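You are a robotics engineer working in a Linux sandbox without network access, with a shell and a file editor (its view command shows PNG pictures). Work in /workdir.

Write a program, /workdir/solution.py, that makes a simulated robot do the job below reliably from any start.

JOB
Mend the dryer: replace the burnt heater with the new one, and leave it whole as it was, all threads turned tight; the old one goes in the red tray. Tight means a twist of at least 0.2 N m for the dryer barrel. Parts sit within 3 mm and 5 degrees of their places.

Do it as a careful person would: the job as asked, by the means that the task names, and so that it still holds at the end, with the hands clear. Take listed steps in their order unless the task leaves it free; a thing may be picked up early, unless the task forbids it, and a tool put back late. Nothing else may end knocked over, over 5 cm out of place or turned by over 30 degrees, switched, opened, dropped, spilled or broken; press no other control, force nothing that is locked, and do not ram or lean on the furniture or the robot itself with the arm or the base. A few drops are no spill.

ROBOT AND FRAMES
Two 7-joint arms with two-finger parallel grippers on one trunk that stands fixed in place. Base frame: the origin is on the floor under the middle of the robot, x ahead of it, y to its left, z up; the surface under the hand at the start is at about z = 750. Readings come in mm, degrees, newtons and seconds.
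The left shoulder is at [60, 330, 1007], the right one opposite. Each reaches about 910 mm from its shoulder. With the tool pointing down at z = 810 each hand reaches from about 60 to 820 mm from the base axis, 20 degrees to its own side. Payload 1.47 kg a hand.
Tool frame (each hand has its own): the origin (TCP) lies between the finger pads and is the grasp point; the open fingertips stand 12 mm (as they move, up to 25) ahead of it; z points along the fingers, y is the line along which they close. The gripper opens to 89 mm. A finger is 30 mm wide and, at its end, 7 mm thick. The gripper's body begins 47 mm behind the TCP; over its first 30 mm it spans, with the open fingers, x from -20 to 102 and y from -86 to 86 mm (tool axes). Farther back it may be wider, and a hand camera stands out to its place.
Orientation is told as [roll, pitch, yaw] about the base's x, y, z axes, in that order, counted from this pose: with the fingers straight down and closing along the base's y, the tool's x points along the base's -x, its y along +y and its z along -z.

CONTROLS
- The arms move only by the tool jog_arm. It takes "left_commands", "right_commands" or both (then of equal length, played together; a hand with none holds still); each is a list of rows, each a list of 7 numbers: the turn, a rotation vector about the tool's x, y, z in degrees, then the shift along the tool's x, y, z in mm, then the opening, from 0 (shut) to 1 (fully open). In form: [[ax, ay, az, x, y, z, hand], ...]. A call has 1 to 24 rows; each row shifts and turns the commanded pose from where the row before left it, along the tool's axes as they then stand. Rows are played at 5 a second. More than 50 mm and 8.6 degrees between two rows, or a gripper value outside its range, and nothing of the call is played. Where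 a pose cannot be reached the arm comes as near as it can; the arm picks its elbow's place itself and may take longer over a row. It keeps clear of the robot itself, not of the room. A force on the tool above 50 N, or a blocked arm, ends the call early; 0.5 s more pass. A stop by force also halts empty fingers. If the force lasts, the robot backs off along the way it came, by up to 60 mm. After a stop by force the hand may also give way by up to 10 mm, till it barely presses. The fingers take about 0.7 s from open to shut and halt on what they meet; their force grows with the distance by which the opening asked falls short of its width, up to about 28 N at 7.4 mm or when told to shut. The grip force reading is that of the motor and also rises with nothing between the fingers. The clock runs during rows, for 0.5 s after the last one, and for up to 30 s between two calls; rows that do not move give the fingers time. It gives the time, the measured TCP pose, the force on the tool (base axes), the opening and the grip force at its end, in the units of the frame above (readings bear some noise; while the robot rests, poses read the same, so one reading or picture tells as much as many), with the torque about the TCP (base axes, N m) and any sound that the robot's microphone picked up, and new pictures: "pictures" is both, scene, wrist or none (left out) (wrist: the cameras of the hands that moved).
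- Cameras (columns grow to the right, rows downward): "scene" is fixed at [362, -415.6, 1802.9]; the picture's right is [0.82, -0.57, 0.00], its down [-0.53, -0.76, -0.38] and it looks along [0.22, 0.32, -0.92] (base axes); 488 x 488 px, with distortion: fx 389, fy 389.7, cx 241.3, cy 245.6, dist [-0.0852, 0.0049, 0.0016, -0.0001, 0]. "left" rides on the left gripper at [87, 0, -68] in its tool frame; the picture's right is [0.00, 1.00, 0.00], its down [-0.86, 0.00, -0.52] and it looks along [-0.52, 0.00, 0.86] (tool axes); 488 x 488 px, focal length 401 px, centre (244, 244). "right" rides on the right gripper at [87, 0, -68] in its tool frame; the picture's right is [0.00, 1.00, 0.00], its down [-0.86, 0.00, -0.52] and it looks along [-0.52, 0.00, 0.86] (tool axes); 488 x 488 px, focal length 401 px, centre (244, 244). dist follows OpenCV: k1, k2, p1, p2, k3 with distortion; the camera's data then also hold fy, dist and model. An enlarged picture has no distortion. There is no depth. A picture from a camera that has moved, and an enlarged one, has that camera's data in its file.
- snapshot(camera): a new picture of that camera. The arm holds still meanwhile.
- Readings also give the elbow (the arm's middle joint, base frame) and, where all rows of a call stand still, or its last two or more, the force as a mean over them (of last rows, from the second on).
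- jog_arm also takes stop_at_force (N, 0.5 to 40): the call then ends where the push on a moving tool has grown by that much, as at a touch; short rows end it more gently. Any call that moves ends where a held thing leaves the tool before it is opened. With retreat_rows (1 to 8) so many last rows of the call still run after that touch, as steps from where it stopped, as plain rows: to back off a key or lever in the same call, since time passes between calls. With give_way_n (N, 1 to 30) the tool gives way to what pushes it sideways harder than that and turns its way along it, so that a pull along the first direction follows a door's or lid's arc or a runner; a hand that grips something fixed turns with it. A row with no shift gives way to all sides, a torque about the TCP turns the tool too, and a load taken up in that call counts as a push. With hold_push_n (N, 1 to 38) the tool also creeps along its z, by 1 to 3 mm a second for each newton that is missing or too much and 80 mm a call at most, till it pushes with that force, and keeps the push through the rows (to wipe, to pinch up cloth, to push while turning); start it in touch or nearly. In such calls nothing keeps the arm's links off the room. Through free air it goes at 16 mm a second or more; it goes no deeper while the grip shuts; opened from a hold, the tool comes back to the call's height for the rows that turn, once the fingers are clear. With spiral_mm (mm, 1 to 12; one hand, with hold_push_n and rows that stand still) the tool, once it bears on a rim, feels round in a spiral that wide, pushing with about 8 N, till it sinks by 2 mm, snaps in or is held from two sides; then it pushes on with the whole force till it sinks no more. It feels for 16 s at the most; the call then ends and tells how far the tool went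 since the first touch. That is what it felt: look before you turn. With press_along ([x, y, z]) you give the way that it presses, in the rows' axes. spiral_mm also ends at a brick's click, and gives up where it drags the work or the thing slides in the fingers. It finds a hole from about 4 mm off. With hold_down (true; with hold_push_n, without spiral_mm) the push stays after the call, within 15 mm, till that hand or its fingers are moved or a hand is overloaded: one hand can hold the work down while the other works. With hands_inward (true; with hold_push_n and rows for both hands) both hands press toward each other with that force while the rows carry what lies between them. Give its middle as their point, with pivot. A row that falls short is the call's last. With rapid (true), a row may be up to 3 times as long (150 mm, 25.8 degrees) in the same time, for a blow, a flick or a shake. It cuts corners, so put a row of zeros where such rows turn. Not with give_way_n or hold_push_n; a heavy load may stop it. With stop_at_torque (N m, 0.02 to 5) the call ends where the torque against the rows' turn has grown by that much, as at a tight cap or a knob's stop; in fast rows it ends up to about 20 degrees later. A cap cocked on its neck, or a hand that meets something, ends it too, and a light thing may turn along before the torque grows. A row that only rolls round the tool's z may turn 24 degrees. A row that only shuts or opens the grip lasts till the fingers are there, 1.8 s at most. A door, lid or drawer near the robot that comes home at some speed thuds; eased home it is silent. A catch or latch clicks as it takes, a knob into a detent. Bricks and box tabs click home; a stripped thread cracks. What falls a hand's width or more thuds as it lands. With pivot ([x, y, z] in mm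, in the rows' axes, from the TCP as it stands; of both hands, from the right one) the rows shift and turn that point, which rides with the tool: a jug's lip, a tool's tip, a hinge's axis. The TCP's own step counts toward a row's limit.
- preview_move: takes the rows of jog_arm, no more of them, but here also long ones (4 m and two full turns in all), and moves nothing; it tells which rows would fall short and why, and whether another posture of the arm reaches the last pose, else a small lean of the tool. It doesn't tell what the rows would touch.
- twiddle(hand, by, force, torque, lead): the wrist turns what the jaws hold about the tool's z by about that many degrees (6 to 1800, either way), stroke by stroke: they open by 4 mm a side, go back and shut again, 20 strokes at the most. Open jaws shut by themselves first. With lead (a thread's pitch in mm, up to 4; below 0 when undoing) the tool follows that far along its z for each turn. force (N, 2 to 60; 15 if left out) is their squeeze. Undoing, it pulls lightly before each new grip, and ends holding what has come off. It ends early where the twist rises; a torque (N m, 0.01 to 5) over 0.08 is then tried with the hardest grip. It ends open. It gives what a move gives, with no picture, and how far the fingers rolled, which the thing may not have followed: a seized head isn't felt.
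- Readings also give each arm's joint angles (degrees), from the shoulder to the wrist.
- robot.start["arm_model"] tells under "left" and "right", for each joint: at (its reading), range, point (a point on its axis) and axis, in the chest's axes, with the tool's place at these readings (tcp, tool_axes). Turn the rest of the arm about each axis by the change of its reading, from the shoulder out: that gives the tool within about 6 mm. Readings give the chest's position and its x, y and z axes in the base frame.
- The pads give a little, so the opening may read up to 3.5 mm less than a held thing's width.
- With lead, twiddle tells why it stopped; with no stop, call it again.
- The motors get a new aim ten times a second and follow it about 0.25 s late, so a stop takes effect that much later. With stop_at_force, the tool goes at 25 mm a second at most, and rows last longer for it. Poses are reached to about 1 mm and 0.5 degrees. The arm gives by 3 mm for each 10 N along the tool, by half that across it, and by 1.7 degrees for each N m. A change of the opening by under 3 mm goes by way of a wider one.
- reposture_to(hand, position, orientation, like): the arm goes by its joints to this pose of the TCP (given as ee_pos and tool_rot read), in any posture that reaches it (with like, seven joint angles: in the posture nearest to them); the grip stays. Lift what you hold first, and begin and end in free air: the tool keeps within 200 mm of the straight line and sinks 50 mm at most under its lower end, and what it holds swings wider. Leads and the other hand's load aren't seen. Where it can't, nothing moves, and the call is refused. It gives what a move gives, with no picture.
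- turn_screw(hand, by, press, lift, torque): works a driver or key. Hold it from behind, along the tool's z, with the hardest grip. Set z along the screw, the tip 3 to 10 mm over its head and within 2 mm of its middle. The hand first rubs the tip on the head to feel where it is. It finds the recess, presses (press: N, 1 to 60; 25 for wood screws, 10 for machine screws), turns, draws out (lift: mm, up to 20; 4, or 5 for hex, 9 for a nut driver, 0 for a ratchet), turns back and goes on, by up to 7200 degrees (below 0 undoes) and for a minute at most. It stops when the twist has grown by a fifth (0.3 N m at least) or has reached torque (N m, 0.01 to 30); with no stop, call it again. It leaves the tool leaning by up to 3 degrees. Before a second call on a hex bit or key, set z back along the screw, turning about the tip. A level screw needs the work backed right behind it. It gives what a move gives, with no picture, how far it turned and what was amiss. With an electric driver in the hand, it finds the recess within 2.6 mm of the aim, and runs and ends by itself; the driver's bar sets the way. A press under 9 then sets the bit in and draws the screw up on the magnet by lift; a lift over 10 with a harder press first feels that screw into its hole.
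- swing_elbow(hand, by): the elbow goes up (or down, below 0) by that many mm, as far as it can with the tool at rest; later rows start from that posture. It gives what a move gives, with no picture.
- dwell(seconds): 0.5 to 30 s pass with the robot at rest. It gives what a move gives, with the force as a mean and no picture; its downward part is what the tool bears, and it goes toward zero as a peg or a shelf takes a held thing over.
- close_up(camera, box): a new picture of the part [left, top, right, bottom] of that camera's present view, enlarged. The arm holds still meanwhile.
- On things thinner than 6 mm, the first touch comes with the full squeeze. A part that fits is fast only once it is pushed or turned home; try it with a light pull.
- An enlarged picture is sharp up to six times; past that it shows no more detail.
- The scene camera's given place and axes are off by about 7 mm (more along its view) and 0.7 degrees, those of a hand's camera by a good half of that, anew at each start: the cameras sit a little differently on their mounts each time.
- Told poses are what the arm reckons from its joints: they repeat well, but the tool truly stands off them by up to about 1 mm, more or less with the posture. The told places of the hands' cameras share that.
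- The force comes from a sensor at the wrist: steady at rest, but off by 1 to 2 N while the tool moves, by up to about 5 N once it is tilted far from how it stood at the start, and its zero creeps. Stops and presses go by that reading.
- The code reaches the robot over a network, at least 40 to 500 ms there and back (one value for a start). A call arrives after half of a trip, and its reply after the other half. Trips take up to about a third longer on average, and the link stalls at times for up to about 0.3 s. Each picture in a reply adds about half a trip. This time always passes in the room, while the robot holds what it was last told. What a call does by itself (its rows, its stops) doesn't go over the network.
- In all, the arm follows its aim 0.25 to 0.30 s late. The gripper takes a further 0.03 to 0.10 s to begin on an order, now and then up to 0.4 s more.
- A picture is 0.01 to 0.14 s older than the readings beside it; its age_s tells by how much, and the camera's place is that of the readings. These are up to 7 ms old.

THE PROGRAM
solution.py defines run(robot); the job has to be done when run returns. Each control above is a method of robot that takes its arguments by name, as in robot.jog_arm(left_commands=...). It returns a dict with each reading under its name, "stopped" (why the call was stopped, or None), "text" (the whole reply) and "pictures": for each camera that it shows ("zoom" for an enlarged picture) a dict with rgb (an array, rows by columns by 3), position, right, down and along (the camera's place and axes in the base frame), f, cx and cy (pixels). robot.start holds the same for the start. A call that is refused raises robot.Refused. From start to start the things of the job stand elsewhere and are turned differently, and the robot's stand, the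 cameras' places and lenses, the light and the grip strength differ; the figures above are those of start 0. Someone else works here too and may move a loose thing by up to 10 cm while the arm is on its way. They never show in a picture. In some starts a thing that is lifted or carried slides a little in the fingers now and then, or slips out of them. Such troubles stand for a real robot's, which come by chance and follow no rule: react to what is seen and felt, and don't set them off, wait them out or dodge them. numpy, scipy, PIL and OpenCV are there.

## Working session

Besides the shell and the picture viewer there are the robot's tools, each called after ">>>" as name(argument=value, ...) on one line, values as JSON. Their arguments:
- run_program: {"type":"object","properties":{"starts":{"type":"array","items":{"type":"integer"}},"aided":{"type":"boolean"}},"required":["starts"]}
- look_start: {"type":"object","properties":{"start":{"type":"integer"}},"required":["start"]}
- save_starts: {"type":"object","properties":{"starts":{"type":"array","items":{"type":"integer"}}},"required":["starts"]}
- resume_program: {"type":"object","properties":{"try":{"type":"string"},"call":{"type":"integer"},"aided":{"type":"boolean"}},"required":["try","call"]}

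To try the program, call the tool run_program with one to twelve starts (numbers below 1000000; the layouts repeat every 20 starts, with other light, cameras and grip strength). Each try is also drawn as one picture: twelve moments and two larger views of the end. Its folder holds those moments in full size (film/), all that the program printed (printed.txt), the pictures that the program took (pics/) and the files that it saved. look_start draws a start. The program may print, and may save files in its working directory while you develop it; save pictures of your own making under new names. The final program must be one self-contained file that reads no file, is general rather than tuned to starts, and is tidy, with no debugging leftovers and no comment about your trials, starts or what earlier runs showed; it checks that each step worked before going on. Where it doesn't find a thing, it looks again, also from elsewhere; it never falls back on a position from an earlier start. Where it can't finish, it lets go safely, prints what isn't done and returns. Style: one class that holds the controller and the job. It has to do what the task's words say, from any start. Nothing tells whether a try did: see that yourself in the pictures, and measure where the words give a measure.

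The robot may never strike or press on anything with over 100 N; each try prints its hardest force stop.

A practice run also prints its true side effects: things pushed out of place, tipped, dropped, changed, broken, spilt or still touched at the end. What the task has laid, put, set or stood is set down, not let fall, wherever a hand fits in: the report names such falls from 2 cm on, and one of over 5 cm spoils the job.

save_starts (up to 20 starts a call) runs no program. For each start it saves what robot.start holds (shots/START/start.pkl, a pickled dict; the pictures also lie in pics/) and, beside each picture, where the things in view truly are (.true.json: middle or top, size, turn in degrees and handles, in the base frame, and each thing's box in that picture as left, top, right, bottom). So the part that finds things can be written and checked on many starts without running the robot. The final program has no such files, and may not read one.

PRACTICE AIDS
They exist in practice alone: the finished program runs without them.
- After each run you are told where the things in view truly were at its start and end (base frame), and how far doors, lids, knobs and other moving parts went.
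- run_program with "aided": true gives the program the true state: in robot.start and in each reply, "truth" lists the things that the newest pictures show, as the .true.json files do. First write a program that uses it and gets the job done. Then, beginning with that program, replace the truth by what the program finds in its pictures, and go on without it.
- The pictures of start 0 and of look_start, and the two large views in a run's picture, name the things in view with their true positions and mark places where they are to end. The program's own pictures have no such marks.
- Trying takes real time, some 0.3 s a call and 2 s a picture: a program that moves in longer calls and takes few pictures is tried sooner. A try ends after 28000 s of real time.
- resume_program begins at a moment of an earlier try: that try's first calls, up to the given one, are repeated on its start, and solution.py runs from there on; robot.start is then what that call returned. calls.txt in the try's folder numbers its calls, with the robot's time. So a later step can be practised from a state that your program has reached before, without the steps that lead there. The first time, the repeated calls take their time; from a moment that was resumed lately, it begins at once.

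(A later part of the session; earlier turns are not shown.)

```bash
cd /workdir/dev; wc -l vis.py job.py hook.py; cat job.py
```

```text
  537 vis.py
  789 job.py
  102 hook.py
 1428 total


# ---------------------------------------------------------------- the job

THREAD_TURN, THREAD_RISE, STROKE = 1080.0, 6.0, 216.0
TIGHT = 0.42
TRAY_FLOOR = DESK + 4

SIDE = {"left": 1, "right": -1}
OTHER = {"left": "right", "right": "left"}
WORK_WINDING, SIDEWAYS_WINDING = 30.0, 100.0
POSTURE = [37, -34, -38, 121, -20, 87, -145]
HIGH = DESK + 335
TIPS = 23.0
WRIST_LENGTH, ARM_REACH = 247.0, 712.0
TO_TOOL = np.array([-1.0, 1.0, -1.0])
STILL = np.eye(4)


def droop(shape):
    """How far a part can slide down in the fingers before it leaves them."""
    return shape.height - shape.hold + TIPS


def stroke_start(hand, way):
    """The winding from which the wrist has room for a stroke anticlockwise (way 1) or clockwise (-1)."""
    return WORK_WINDING + STROKE * (SIDE[hand] != way)


def grips(thing):
    """Hand poses that hold a part.

    One that stands is held from above, a heater on two of its fins. One that lies
    is held across its waist, leaning toward its top, so that it can be stood up.
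    """
    shape, along = thing.shape, thing.pose[:3, 2]
    if not lies(thing.pose):
        spins = range(90, 450, 60) if shape.period == 60 else range(0, 360, 5)
        return [thing.pose @ upright((0, 0, shape.hold), spin) for spin in spins]
    waist = apply(thing.pose, (0, 0, max(0.57 * shape.height, 36)))
    waist[2] = max(waist[2], hull(shape, thing.pose)[:, 2].min() + TIPS + 7)
    return [upright(waist, np.degrees(np.arctan2(-along[1], -along[0]))) @ pose(turn=(0, 70 - tilt_of(thing.pose), 0))]


class DryerMender:
    """Replaces the dryer's heater.

    Hand poses are the tool's with z up and x ahead. A LookupError means that a
    thing is not where it should be, so that the step can be tried anew; a
    RuntimeError means that the job cannot go on.
    """

    def __init__(self, robot):
        self.robot = robot
        self.now = dict(robot.start)
        self.lens = {hand: robot.start["pictures"][hand] for hand in SIDE}
        self.camera_to_hand = {hand: np.linalg.inv(told_camera(self.lens[hand])) @ self.hand_pose(hand) for hand in SIDE}
        self.mount = {hand: np.eye(4) for hand in SIDE}
        self.opening = {hand: OPEN for hand in SIDE}
        self.held = {hand: None for hand in SIDE}
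        self.grasp = {}
        self.things = {}
        self.snags = []
        self.jig = self.tray = self.axis = self.at_work = None

    # ------------------------------------------------------- what is where

    def note(self, shape, where, sure=True):
        self.things[shape.name] = SimpleNamespace(shape=shape, pose=where, sure=sure)

    def note_fallen(self, hand):
        """Remember the place under the hand as the first one to look at for the part that it held."""
        shape, where = self.held[hand], self.held_pose(hand)
        z = np.clip(where[2, 3], shape.seat, max(self.stack_top(), shape.seat)) if apart(where, self.jig) < 40 else DESK
        self.note(shape, upright([*where[:2, 3], z], yaw_of(where)), sure=False)

    def on_dryer(self, where):
        return apart(where, self.jig) < 20 and where[2, 3] > DESK + 40

    def seated(self, thing):
        shape, where = thing.shape, thing.pose
        return self.on_dryer(where) and abs(where[2, 3] - shape.seat) < shape.slack + 0.5 and tilt_of(where) < 3

    def askew(self, thing):
        """By how much a part on the dryer is turned from its place."""
        return wrap(yaw_of(thing.pose) - yaw_of(self.jig), thing.shape.period) if thing.shape.period else 0.0

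    def in_tray(self, thing):
        x, y, z = np.abs(apply(np.linalg.inv(self.tray), middle_of(thing.shape, thing.pose)))
        return x < 52 and y < 37 and z < 33

    def stack_top(self):
        return max(hull(thing.shape, thing.pose)[:, 2].max() for thing in self.things.values() if self.on_dryer(thing.pose))

    def obstacles(self, but):
        """What is known to stand on the desk, as upright cylinders: x, y, radius, top."""
        posts = [(*self.jig[:2, 3], 34, BODY.seat), (*self.jig[:2, 3], 56, DESK + 42)]
        posts += [(*apply(self.jig, (x, 0, 0))[:2], 42, DESK + 52) for x in (60, 100, 135)]
        posts += [(*apply(self.tray, np.add(a, np.subtract(b, a) * t))[:2], 8, DESK + 30)
                  for a, b in rim(68, 53, 0, 0) for t in np.linspace(0, 1, 12)]
        posts += [(*apply(thing.pose, (0, 0, thing.shape.height * t))[:2], thing.shape.radius,
                   hull(thing.shape, thing.pose)[:, 2].max())
                  for name, thing in self.things.items() if name != but.name for t in (0.1, 0.5, 0.9)]
        return np.array(posts)

    # -------------------------------------------------------------- motion

    def hand_pose(self, hand):
        turn = Rotation.from_euler("xyz", self.now[f"{hand}_tool_rot"], degrees=True)
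        return pose(self.now[f"{hand}_ee_pos"], turn.as_rotvec(degrees=True))

    def held_pose(self, hand):
        return self.hand_pose(hand) @ self.grasp[hand]

    def holding(self, hand, where, above=0.0):
        """The hand pose that has the held part this far above a pose."""
        return shifted(where, (0, 0, above)) @ np.linalg.inv(self.grasp[hand])

    def load(self, hand):
        """Force and torque on the resting tool."""
        self.now.update(self.robot.dwell(seconds=0.5))
        return np.array([self.now[f"{hand}_force"], self.now[f"{hand}_moment"]])

    def winding(self, hand, where):
        """How far a hand pose is rolled toward the side on which the wrist has room."""
        return (SIDE[hand] * yaw_of(where) + 50) % 360 - 50

    def work_pose(self, hand, position, winding=WORK_WINDING):
        return upright(position, SIDE[hand] * winding)

    def arm_span(self, hand, where):
        shoulder = apply(pose(self.now["chest position"]), (60, 330 * SIDE[hand], 0))
        return apply(where, (0, 0, WRIST_LENGTH)) - shoulder

    def overreach(self, hand, where):
        return np.linalg.norm(self.arm_span(hand, where)) - ARM_REACH

    def raised(self, hand, where, z):
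        """The hand pose brought up to height z, or as near to that as the arm reaches."""
        span = self.arm_span(hand, where)
        room = np.sqrt(max(ARM_REACH ** 2 - span[0] ** 2 - span[1] ** 2, 0.0)) - span[2]
        return shifted(where, (0, 0, max(min(z - where[2, 3], room), 0.0)))

    def within_reach(self, hand, where):
        """The hand pose drawn toward the shoulder until the arm reaches it."""
        while self.overreach(hand, where) > -3:
            where = shifted(where, -5 * unit(self.arm_span(hand, where) * [1, 1, 0]))
        return where

    def play(self, hand, steps, openings=(), **stops):
        """Play steps in the hand's own axes; tells whether something stopped them."""
        openings = [*openings, *[self.opening[hand]] * len(steps)]
        rows = [[*map(float, turn_of(step) * TO_TOOL), *map(float, step[:3, 3] * TO_TOOL), min(width / OPEN, 1.0)]
                for step, width in zip(steps, openings)]
        for first in range(0, len(rows), 24):
            self.now.update(self.robot.jog_arm(**{f"{hand}_commands": rows[first:first + 24]}, **stops))
            if self.now["stopped"]:
                break
        stopped = bool(self.now["stopped"])
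        if self.held[hand] and stopped:
            self.load(hand)
        self.check_hold(hand)
        return stopped

    def check_hold(self, hand):
        shape = self.held[hand]
        if shape and self.now[f"{hand}_gripper_width"] < shape.width - 9:
            self.note_fallen(hand)
            self.set_fingers(hand, OPEN)
            raise LookupError(f"the {shape.name} left the fingers")

    def line(self, hand, start, goal, step):
        """Hand poses along the straight way between two; the wrist rolls on the side on which it has room."""
        ends = [np.array([*where[:3, 3], *turn_of(where @ upright((0, 0, 0), -yaw_of(where)))[:2],
                          SIDE[hand] * self.winding(hand, where)]) for where in (start, goal)]
        span = ends[1] - ends[0]
        count = int(max(np.linalg.norm(span[:3]) / step, (np.linalg.norm(span[3:5]) + abs(span[5])) / 8)) + 1
        return [pose(way[:3], (*way[3:5], 0)) @ upright((0, 0, 0), way[5]) for way in np.linspace(*ends, count + 1)]

    def move(self, hand, goal, step=40.0, touch=None, via=()):
        """Go to a hand pose; with `touch` (N), tells whether a push that hard ended the move."""
        if self.overreach(hand, goal) > 4:
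            raise RuntimeError(f"a place is out of the {hand} arm's reach")
        path = [self.hand_pose(hand)]
        for corner in [*via, goal]:
            path += self.line(hand, path[-1], corner, step)[1:]
        steps = [np.linalg.inv(a) @ b for a, b in zip(path, path[1:])]
        if touch and self.play(hand, steps, stop_at_force=touch):
            return True
        if not touch and self.play(hand, steps + [STILL] * 2):
            if self.held[hand]:
                self.check_grasp(hand)
            raise LookupError(f"the {hand} arm was stopped on its way")
        miss = np.linalg.inv(goal) @ self.hand_pose(hand)
        if np.linalg.norm(miss[:3, 3]) > 12 or np.linalg.norm(turn_of(miss)) > 4:
            raise LookupError(f"the {hand} arm fell short of its goal")
        return False

    def settle(self, hand, goal):
        """Go to a hand pose and work off what the arm's friction leaves of the move."""
        for _ in range(3):
            self.move(hand, goal)
            miss = np.linalg.inv(goal) @ self.hand_pose(hand)
            if np.linalg.norm(miss[:2, 3]) < 0.5 and abs(miss[2, 3]) < 1.0 and tilt_of(miss) < 0.45:
                return

    def rise(self, hand, by, step=20.0):
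        start = self.hand_pose(hand)
        self.move(hand, self.raised(hand, start, start[2, 3] + by) if by > 0 else shifted(start, (0, 0, by)), step)

    def safe_height(self, hand, where):
        """How high the hand has to travel: over all the work, but with a part only over what is near.

        A part is to clear that even if it slides to the fingertips.
        """
        shape = self.held[hand]
        hang = TIPS + 3 + (shape.height if shape else 25)
        if shape and tilt_of(where) < 10:
            posts = self.obstacles(shape)
            near = np.linalg.norm(posts[:, :2] - where[:2, 3], axis=1) < posts[:, 2] + 75
            return max(posts[near, 3].max(initial=DESK) + hang, DESK + 95)
        return max([hull(thing.shape, thing.pose)[:, 2].max() + hang for thing in self.things.values()] + [DESK + 175])

    def travel(self, hand, goal):
        """Go to a hand pose over whatever stands in the way, once the other hand has made room."""
        if self.at_work == OTHER[hand]:
            self.rest(self.at_work)
        self.at_work = hand
        start = self.hand_pose(hand)
        far = apart(start, goal) > 20 or np.linalg.norm(turn_of(np.linalg.inv(start) @ goal)) > 20
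        ways = self.line(hand, start, goal, 28.0) if far else []
        self.move(hand, goal, 32.0, via=[self.raised(hand, way, self.safe_height(hand, way)) for way in ways])

    def roll(self, hand, by, step=24.0, **stops):
        count = int(np.ceil(abs(by) / step))
        return self.play(hand, [upright((0, 0, 0), by / count)] * count, **stops)

    def set_fingers(self, hand, width, via=()):
        self.held[hand] = None
        self.opening[hand] = width
        if self.play(hand, [STILL] * (len(via) + 2), via):
            self.play(hand, [STILL] * 2)

    def grip(self, hand, shape, where):
        self.set_fingers(hand, 0, via=[shape.width + 5])
        if abs(self.now[f"{hand}_gripper_width"] - shape.width) > 6:
            self.set_fingers(hand, shape.width + 24)
            raise LookupError(f"the fingers did not close on the {shape.name}")
        self.held[hand] = shape
        self.grasp[hand] = np.linalg.inv(self.hand_pose(hand)) @ where
        self.things.pop(shape.name, None)

    def release(self, hand):
        shape = self.held[hand]
        self.note(shape, self.held_pose(hand))
        self.set_fingers(hand, shape.width + 18, via=[shape.width + 3])

    def let_go(self, hand):
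        """Open the fingers and draw them up off the part."""
        top = hull(self.held[hand], self.held_pose(hand))[:, 2].max()
        self.release(hand)
        self.rise(hand, top + 45 - self.hand_pose(hand)[2, 3])

    def rest(self, hand):
        """Bring the hand up, then out to its own side with the arm in its usual posture."""
        start = self.hand_pose(hand)
        if start[2, 3] < HIGH - 35:
            self.travel(hand, self.within_reach(hand, shifted(start, (0, 0, HIGH - start[2, 3]))))
        self.now.update(self.robot.reposture_to(hand=hand, position=[400, 420 * SIDE[hand], HIGH],
                                                orientation=[0, 0, WORK_WINDING * SIDE[hand]], like=POSTURE))
        if self.at_work == hand:
            self.at_work = None
        self.check_hold(hand)

    # -------------------------------------------------------------- seeing

    def look(self, hand, points=None):
        """A picture from the hand's camera: all of its view, or enlarged on some points."""
        box = [0, 0, SIZE, SIZE]
        if points is not None:
            lens = self.lens[hand]
            camera = self.hand_pose(hand) @ np.linalg.inv(self.camera_to_hand[hand]) @ self.mount[hand]
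            whole = SimpleNamespace(camera=camera, f=lens["f"], centre=np.array([lens["cx"], lens["cy"]]))
            pixels = np.clip(project(whole, points)[0], 0, SIZE)
            side = int(np.clip(np.ptp(pixels, axis=0).max(), SIZE / 5, SIZE))
            left, top = np.clip((pixels.min(0) + pixels.max(0) - side) / 2, 0, SIZE - side).astype(int).tolist()
            box = [left, top, left + side, top + side]
        picture = self.robot.close_up(camera=hand, box=box)["pictures"]["zoom"]
        opening = self.held[hand].width if self.held[hand] else self.now[f"{hand}_gripper_width"]
        return make_view(picture, self.mount[hand], told_camera(picture) @ self.camera_to_hand[hand], opening)

    def overviews(self, hand, centre):
        """Wide views from high over the desk: of a spot, then of what lies around it."""
        for x, y in ((0, 0), (-110, 0), (60, 170), (60, -170), (-110, 170), (-110, -170), (0, 330), (0, -330),
                     (-150, 330), (-150, -330)):
            place = (max(centre[0] + x - 90, 280), centre[1] + y - SIDE[hand] * 35, HIGH)
            viewpoint = self.within_reach(hand, self.work_pose(hand, place))
            if SIDE[hand] * viewpoint[1, 3] > -160:
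                self.travel(hand, viewpoint)
                if not self.held[hand] and self.opening[hand] < OPEN:
                    self.set_fingers(hand, OPEN)
                yield self.look(hand)

    def make_out(self, hand, shape, guesses, span, loose):
        """The best fit of a part, in any of its forms, near one of the guesses."""
        view = self.look(hand, np.concatenate([hull(shape, guess, span + 5) for guess in guesses]))
< truncated lines 312-488 >
... if only the other hand can take it, that first stands it where both reach."""
        other, thing = OTHER[hand], self.things[shape.name]
        if self.can_take(hand, thing) or not self.can_take(other, thing):
            thing = self.locate(hand, shape)
        if not self.can_take(hand, thing) and self.can_take(other, thing):
            spot = self.free_spot(other, shape, shared=True)
            self.pick(other, self.locate(other, shape))
            self.set_down(other, spot)
            thing = self.locate(hand, shape)
        return thing

    def pick(self, hand, thing):
        """Grip a part from above and lift it clear of what it stands on."""
        if lies(thing.pose):
            thing = self.stand_up(hand, thing)
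        shape, on_dryer = thing.shape, self.on_dryer(thing.pose)
        if shape is BARREL and on_dryer and thing.pose[2, 3] < BARREL.seat + THREAD_RISE + 3:
            self.unscrew(hand, thing)
        else:
            self.close_on(hand, thing, grips(thing))
        if on_dryer and shape.name == SHIELD.name and self.on_dryer(self.things[BURNT.name].pose):
            self.shed_burnt_heater(hand)
        top = self.stack_top() if on_dryer else thing.pose[2, 3]
        self.rise(hand, top + 30 - self.held_pose(hand)[2, 3], 10.0)
        self.check_grasp(hand)

    def stand_up(self, hand, thing):
        """Take a lying part and stand it on its foot."""
        shape = thing.shape
        spot = self.free_spot(hand, shape)
        self.close_on(hand, thing, grips(thing))
        self.rise(hand, 45, 10.0)
        self.check_grasp(hand)
        self.rest(hand)
        self.set_down(hand, spot)
        self.rest(hand)
        thing = self.locate(hand, shape)
        if lies(thing.pose):
            raise LookupError(f"the {shape.name} fell over")
        return thing

    def shed_burnt_heater(self, hand):
        """Raise the shield a little and rock it until the heater, which may come along, is back on its seat."""
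        heater = self.things[BURNT.name].pose
        self.rise(hand, 8.0, 2.0)
        for turn in (4, -8, 8, -8, 8, -4):
            if flange_is_down(self.look(hand, hull(BURNT, heater, 15)), heater[:3, 3]):
                return
            self.roll(hand, turn, 2.0)

    def carry_over(self, hand, targets, above=0.0):
        """Bring the held part well over the best of these poses, all at one place; gives that pose."""
        goal = self.best_hand_pose(hand, self.held[hand], [self.holding(hand, target) for target in targets])
        target = goal @ self.grasp[hand]
        self.travel(hand, self.raised(hand, goal, goal[2, 3] + above + droop(self.held[hand]) + 5))
        self.check_grasp(hand)
        return target

    def set_down(self, hand, spot):
        """Stand the held part on a level spot, feeling for it."""
        shape = self.held[hand]
        target = self.carry_over(hand, [upright(spot, yaw) for yaw in range(0, 360, 5)])
        touched = (self.move(hand, self.holding(hand, target, 14), 4.0, touch=4)
                   or self.move(hand, self.holding(hand, target, -6), 2.0, touch=3))
        if not touched or abs(self.check_grasp(hand)[2, 3] - spot[2]) > 7:
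            raise LookupError(f"the {shape.name} found no footing")
        self.bed_down(hand, spot[2])

    def bed_down(self, hand, z):
        """Let go of a part that stands at height z.

        The pads catch the grille of a shield that slides; it is first pressed back into the shield.
        """
        slide = self.hand_pose(hand)[2, 3] - z - self.held[hand].hold
        if self.held[hand] is SHIELD and slide > 6:
            self.play(hand, [pose((0, 0, -1))] * round(slide + 4), stop_at_force=35)
            self.rise(hand, 5.0)
        self.grasp[hand] = np.linalg.inv(self.hand_pose(hand)) @ upright([*self.held_pose(hand)[:2, 3], z],
                                                                         yaw_of(self.held_pose(hand)))
        self.let_go(hand)

    def put_aside(self, hand):
        """Put down whatever the fingers hold, without relying on how it sits in them."""
        shape = self.held[hand]
        spot = self.free_spot(hand, shape)
        lowest = self.work_pose(hand, spot + (0, 0, TIPS + 2))
        self.travel(hand, shifted(lowest, (0, 0, shape.height + 10)))
        if not self.move(hand, lowest, 2.0, touch=3) and shape is SHIELD:
            self.held[hand] = GRILLE
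        self.grasp[hand] = pose()
        self.bed_down(hand, DESK)

    def feel_ledge(self, hand, unloaded):
        """Press lightly, and tell from the torque on which side the held part's rim is caught."""
        start = self.hand_pose(hand)
        for _ in range(3):
            self.rise(hand, -2.0)
            force, torque = self.load(hand) - unloaded
            if force[2] > 2:
                break
        self.move(hand, shifted(start, (0, 0, 2)))
        return unit(np.array([-torque[1], torque[0], 0.0])) if force[2] > 2 else np.zeros(3)

    def fit_on(self, hand, z):
        """Lower the held part over the dryer's axis to height z, edging off every ledge that it meets.

        The sidestep grows while the ledge stays on the same side.
        """
        shape = self.held[hand]
        entry = self.stack_top() - z
        yaws = yaw_of(self.jig) + np.arange(0, 360, shape.period or 5)
        target = self.carry_over(hand, [upright([*self.axis, z], yaw) for yaw in yaws], entry)
        self.move(hand, self.holding(hand, target, entry + 12), 4.0, touch=4)
        self.settle(hand, self.holding(hand, target, entry + 9))
        self.check_grasp(hand)
        self.settle(hand, self.holding(hand, target, entry + 4))
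        unloaded, aim, sidestep = self.load(hand), target, np.zeros(3)
        for _ in range(12):
            self.move(hand, self.holding(hand, aim, -5), 2.0, touch=4)
            where = self.check_grasp(hand)
            above = where[2, 3] - z
            if above < shape.slack:
                return
            side = self.feel_ledge(hand, unloaded)
            sidestep = 0.7 * side * (1 + max(sidestep @ side, 0))
            aim = shifted(target, np.clip((where[:3, 3] - target[:3, 3] + sidestep) * [1, 1, 0], -3, 3))
            self.settle(hand, self.holding(hand, aim, above + 2))
        raise LookupError(f"the {shape.name} does not go onto its seat")

    def install(self, hand, shape):
        """Get a part onto its seat on the dryer, wherever it is now, after a look at what goes under it."""
        if not self.things[shape.name].sure:
            self.locate(hand, shape)
        if shape is not GRILLE and not self.on_dryer(self.things[shape.name].pose):
            if shape is HEATER:
                self.calibrate(hand, BODY, upright([*self.axis, BODY.seat], yaw_of(self.jig)))
            else:
                self.install(hand, SHIELD if shape is BARREL else HEATER)
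        thing = self.fetch(hand, shape)
        if shape is BARREL:
            self.pick(hand, thing)
            self.fit_on(hand, BARREL.seat + THREAD_RISE)
            self.tighten(hand)
            thing = self.locate(hand, shape)
        elif not self.seated(thing):
            self.pick(hand, thing)
            self.fit_on(hand, shape.seat)
            self.rise(hand, -3.0)
            self.bed_down(hand, shape.seat)
            thing = self.locate(hand, shape)
        if self.seated(thing) and abs(self.askew(thing)) > 3:
            self.close_on(hand, thing, grips(thing))
            self.rise(hand, 2.5)
            self.roll(hand, -self.askew(thing), 2.0)
            self.rise(hand, -3.0)
            self.let_go(hand)
            thing = self.locate(hand, shape)
        if not self.seated(thing):
            raise LookupError(f"the {shape.name} does not sit on the dryer")
        self.axis = thing.pose[:2, 3]
        if thing.shape is TUBE:
            self.install(hand, GRILLE)

    def regrip_barrel(self, hand, winding, z):
        """Let go of the barrel, whose foot is now at height z, and take it again with the hand wound anew."""
        where = upright([*self.axis, z], yaw_of(self.held_pose(hand)))
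        self.release(hand)
        self.roll(hand, SIDE[hand] * (winding - self.winding(hand, self.hand_pose(hand))))
        self.move(hand, self.work_pose(hand, where[:3, 3] + (0, 0, BARREL.hold), winding))
        self.grip(hand, BARREL, where)

    def unscrew(self, hand, barrel):
        """Turn the barrel back until a light pull no longer brings the dryer's weight along."""
        z, top, winding = barrel.pose[2, 3], BARREL.seat + THREAD_RISE, stroke_start(hand, 1)
        self.axis = barrel.pose[:2, 3]
        unloaded = self.load(hand)
        self.close_on(hand, barrel, [self.work_pose(hand, barrel.pose[:3, 3] + (0, 0, BARREL.hold), winding)])
        for _ in range(round(2 * THREAD_TURN / STROKE)):
            self.roll(hand, STROKE)
            z = min(z + THREAD_RISE * STROKE / THREAD_TURN, top)
            if z > top - 0.6:
                self.roll(hand, 20)
                self.rise(hand, 5.0, 2.0)
                if (self.load(hand) - unloaded)[0, 2] > -2.6:
                    return
                self.rise(hand, -5.0, 2.0)
            self.regrip_barrel(hand, winding, z)
        self.let_go(hand)
        raise RuntimeError("the barrel does not come off its thread")

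    def tighten(self, hand):
        """Screw the held barrel down: briskly at first, slowly near the end, and last by measured twist."""
        turned, zero, winding = 0.0, self.load(hand)[1, 2], stroke_start(hand, -1)

        def stroke_so_far():
            return SIDE[hand] * (winding - self.winding(hand, self.hand_pose(hand)))

        for _ in range(round(2 * THREAD_TURN / STROKE)):
            if abs(stroke_so_far()) > 15:
                self.regrip_barrel(hand, winding, BARREL.seat + THREAD_RISE * max(1 - turned / THREAD_TURN, 0))
            self.rise(hand, -1.2)
            brisk = float(np.clip(THREAD_TURN - 50 - turned, 0, STROKE))
            felt = brisk > 0 and self.roll(hand, -brisk, stop_at_torque=0.15)
            felt = felt or (brisk < STROKE and self.roll(hand, brisk - STROKE, 4.0, stop_at_torque=0.15))
            felt = felt or self.load(hand)[1, 2] - zero > 0.08
            while felt and stroke_so_far() < STROKE + 25:
                self.roll(hand, -2.0)
                if self.load(hand)[1, 2] - zero > TIGHT:
                    return self.let_go(hand)
            turned += stroke_so_far()
        self.let_go(hand)
        raise LookupError("the barrel does not tighten")

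    # --------------------------------------------------------------- steps

    def find_dryer(self, hand):
        for wide in self.overviews(hand, (530, 0)):
            for guess in rough_poses(wide, BARREL, upright((0, 0, BARREL.seat))):
                found = self.make_out(hand, BARREL, [guess], 24, False)
                if found.support > 0.58:
                    plates = [upright([*found.pose[:2, 3], DESK], yaw) for yaw in range(0, 360, 2)]
                    plate = best_fit(wide, JIG, best_of(wide, JIG, plates, 3), [3, 3, 0, 0, 0, 3], (4, 3, 2, 1, 0.6))
                    if plate.support > 0.2:
                        return found, plate
        raise RuntimeError("the dryer is nowhere to be seen")

    def survey(self):
        """Find the dryer, the tray on its right and the new heater on its left, and calibrate both cameras."""
        for hand in SIDE:
            self.rest(hand)
        barrel, plate = self.find_dryer("right")
        self.note(BARREL, barrel.pose)
        self.calibrate("right", BARREL, upright([*barrel.pose[:2, 3], BARREL.seat]))
        self.jig = upright([*self.axis, DESK], yaw_of(plate.pose))
        for shape in (BODY, BURNT, SHIELD, BARREL):
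            self.note(shape, upright([*self.axis, shape.seat], yaw_of(self.jig)))
        self.locate_tray("right", self.axis + (40, -250))
        self.calibrate("left", BARREL, self.things[BARREL.name].pose)
        self.note(HEATER, upright([*(self.axis + (40, 250)), DESK]), sure=False)
        self.locate("left", HEATER)

    def take_off(self, shape):
        """Get a part off the dryer and stand it on the desk."""
        hand, known = self.hand_for(shape), self.things[shape.name]
        spot = self.free_spot(hand, shape) if known.sure and self.on_dryer(known.pose) else None
        thing = self.fetch(hand, shape)
        if apart(thing.pose, self.jig) < 150 or lies(thing.pose):
            spot = self.free_spot(hand, shape) if spot is None else spot
            self.pick(hand, thing)
            self.set_down(hand, spot)

    def discard_burnt_heater(self, hand):
        self.locate_tray(hand, self.tray[:2, 3])
        thing = self.fetch(hand, BURNT)
        if self.can_take(hand, thing) or not self.in_tray(thing):
            self.pick(hand, thing)
            self.set_down(hand, self.tray[:3, 3] + (0, 0, TRAY_FLOOR - DESK))
            self.locate_tray(hand, self.tray[:2, 3])
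            if not self.in_tray(self.locate(hand, BURNT)):
                raise LookupError("the burnt heater is not in the tray")

    def put_on(self, shape):
        self.install(self.hand_for(shape), shape)

    def clear(self, hand):
        if self.held[hand]:
            self.put_aside(hand)
        self.rest(hand)

    def attempt(self, step, *arguments):
        """Do a step, anew with empty hands each time that a thing was not where it should be."""
        for failures in range(5):
            try:
                for hand in SIDE if failures else ():
                    self.clear(hand)
                return step(*arguments)
            except LookupError:
                if failures == 4:
                    raise

    def withdraw(self):
        """Leave both hands empty and clear of the work, as far as they can be."""
        for hand in SIDE:
            try:
                self.clear(hand)
            except (LookupError, RuntimeError, self.robot.Refused) as trouble:
                print(f"The {hand} hand is not clear, because {trouble}.")

    def run(self):
        steps = [("find the dryer, the red tray and the new heater", self.survey),
                 ("take off the barrel", self.take_off, BARREL),
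                 ("take off the heat shield", self.take_off, SHIELD),
                 ("put the burnt heater in the red tray", self.discard_burnt_heater, "right"),
                 ("fit the new heater", self.put_on, HEATER),
                 ("refit the heat shield and its grille", self.put_on, SHIELD),
                 ("screw the barrel on tight", self.put_on, BARREL)]
        for index, (_, *step) in enumerate(steps):
            try:
                self.attempt(*step)
            except (LookupError, RuntimeError, self.robot.Refused) as trouble:
                print(f"Stopped because {trouble}. Not done: " + "; ".join(step[0] for step in steps[index:]) + ".")
                break
        self.withdraw()


def run(robot):
    DryerMender(robot).run()
```

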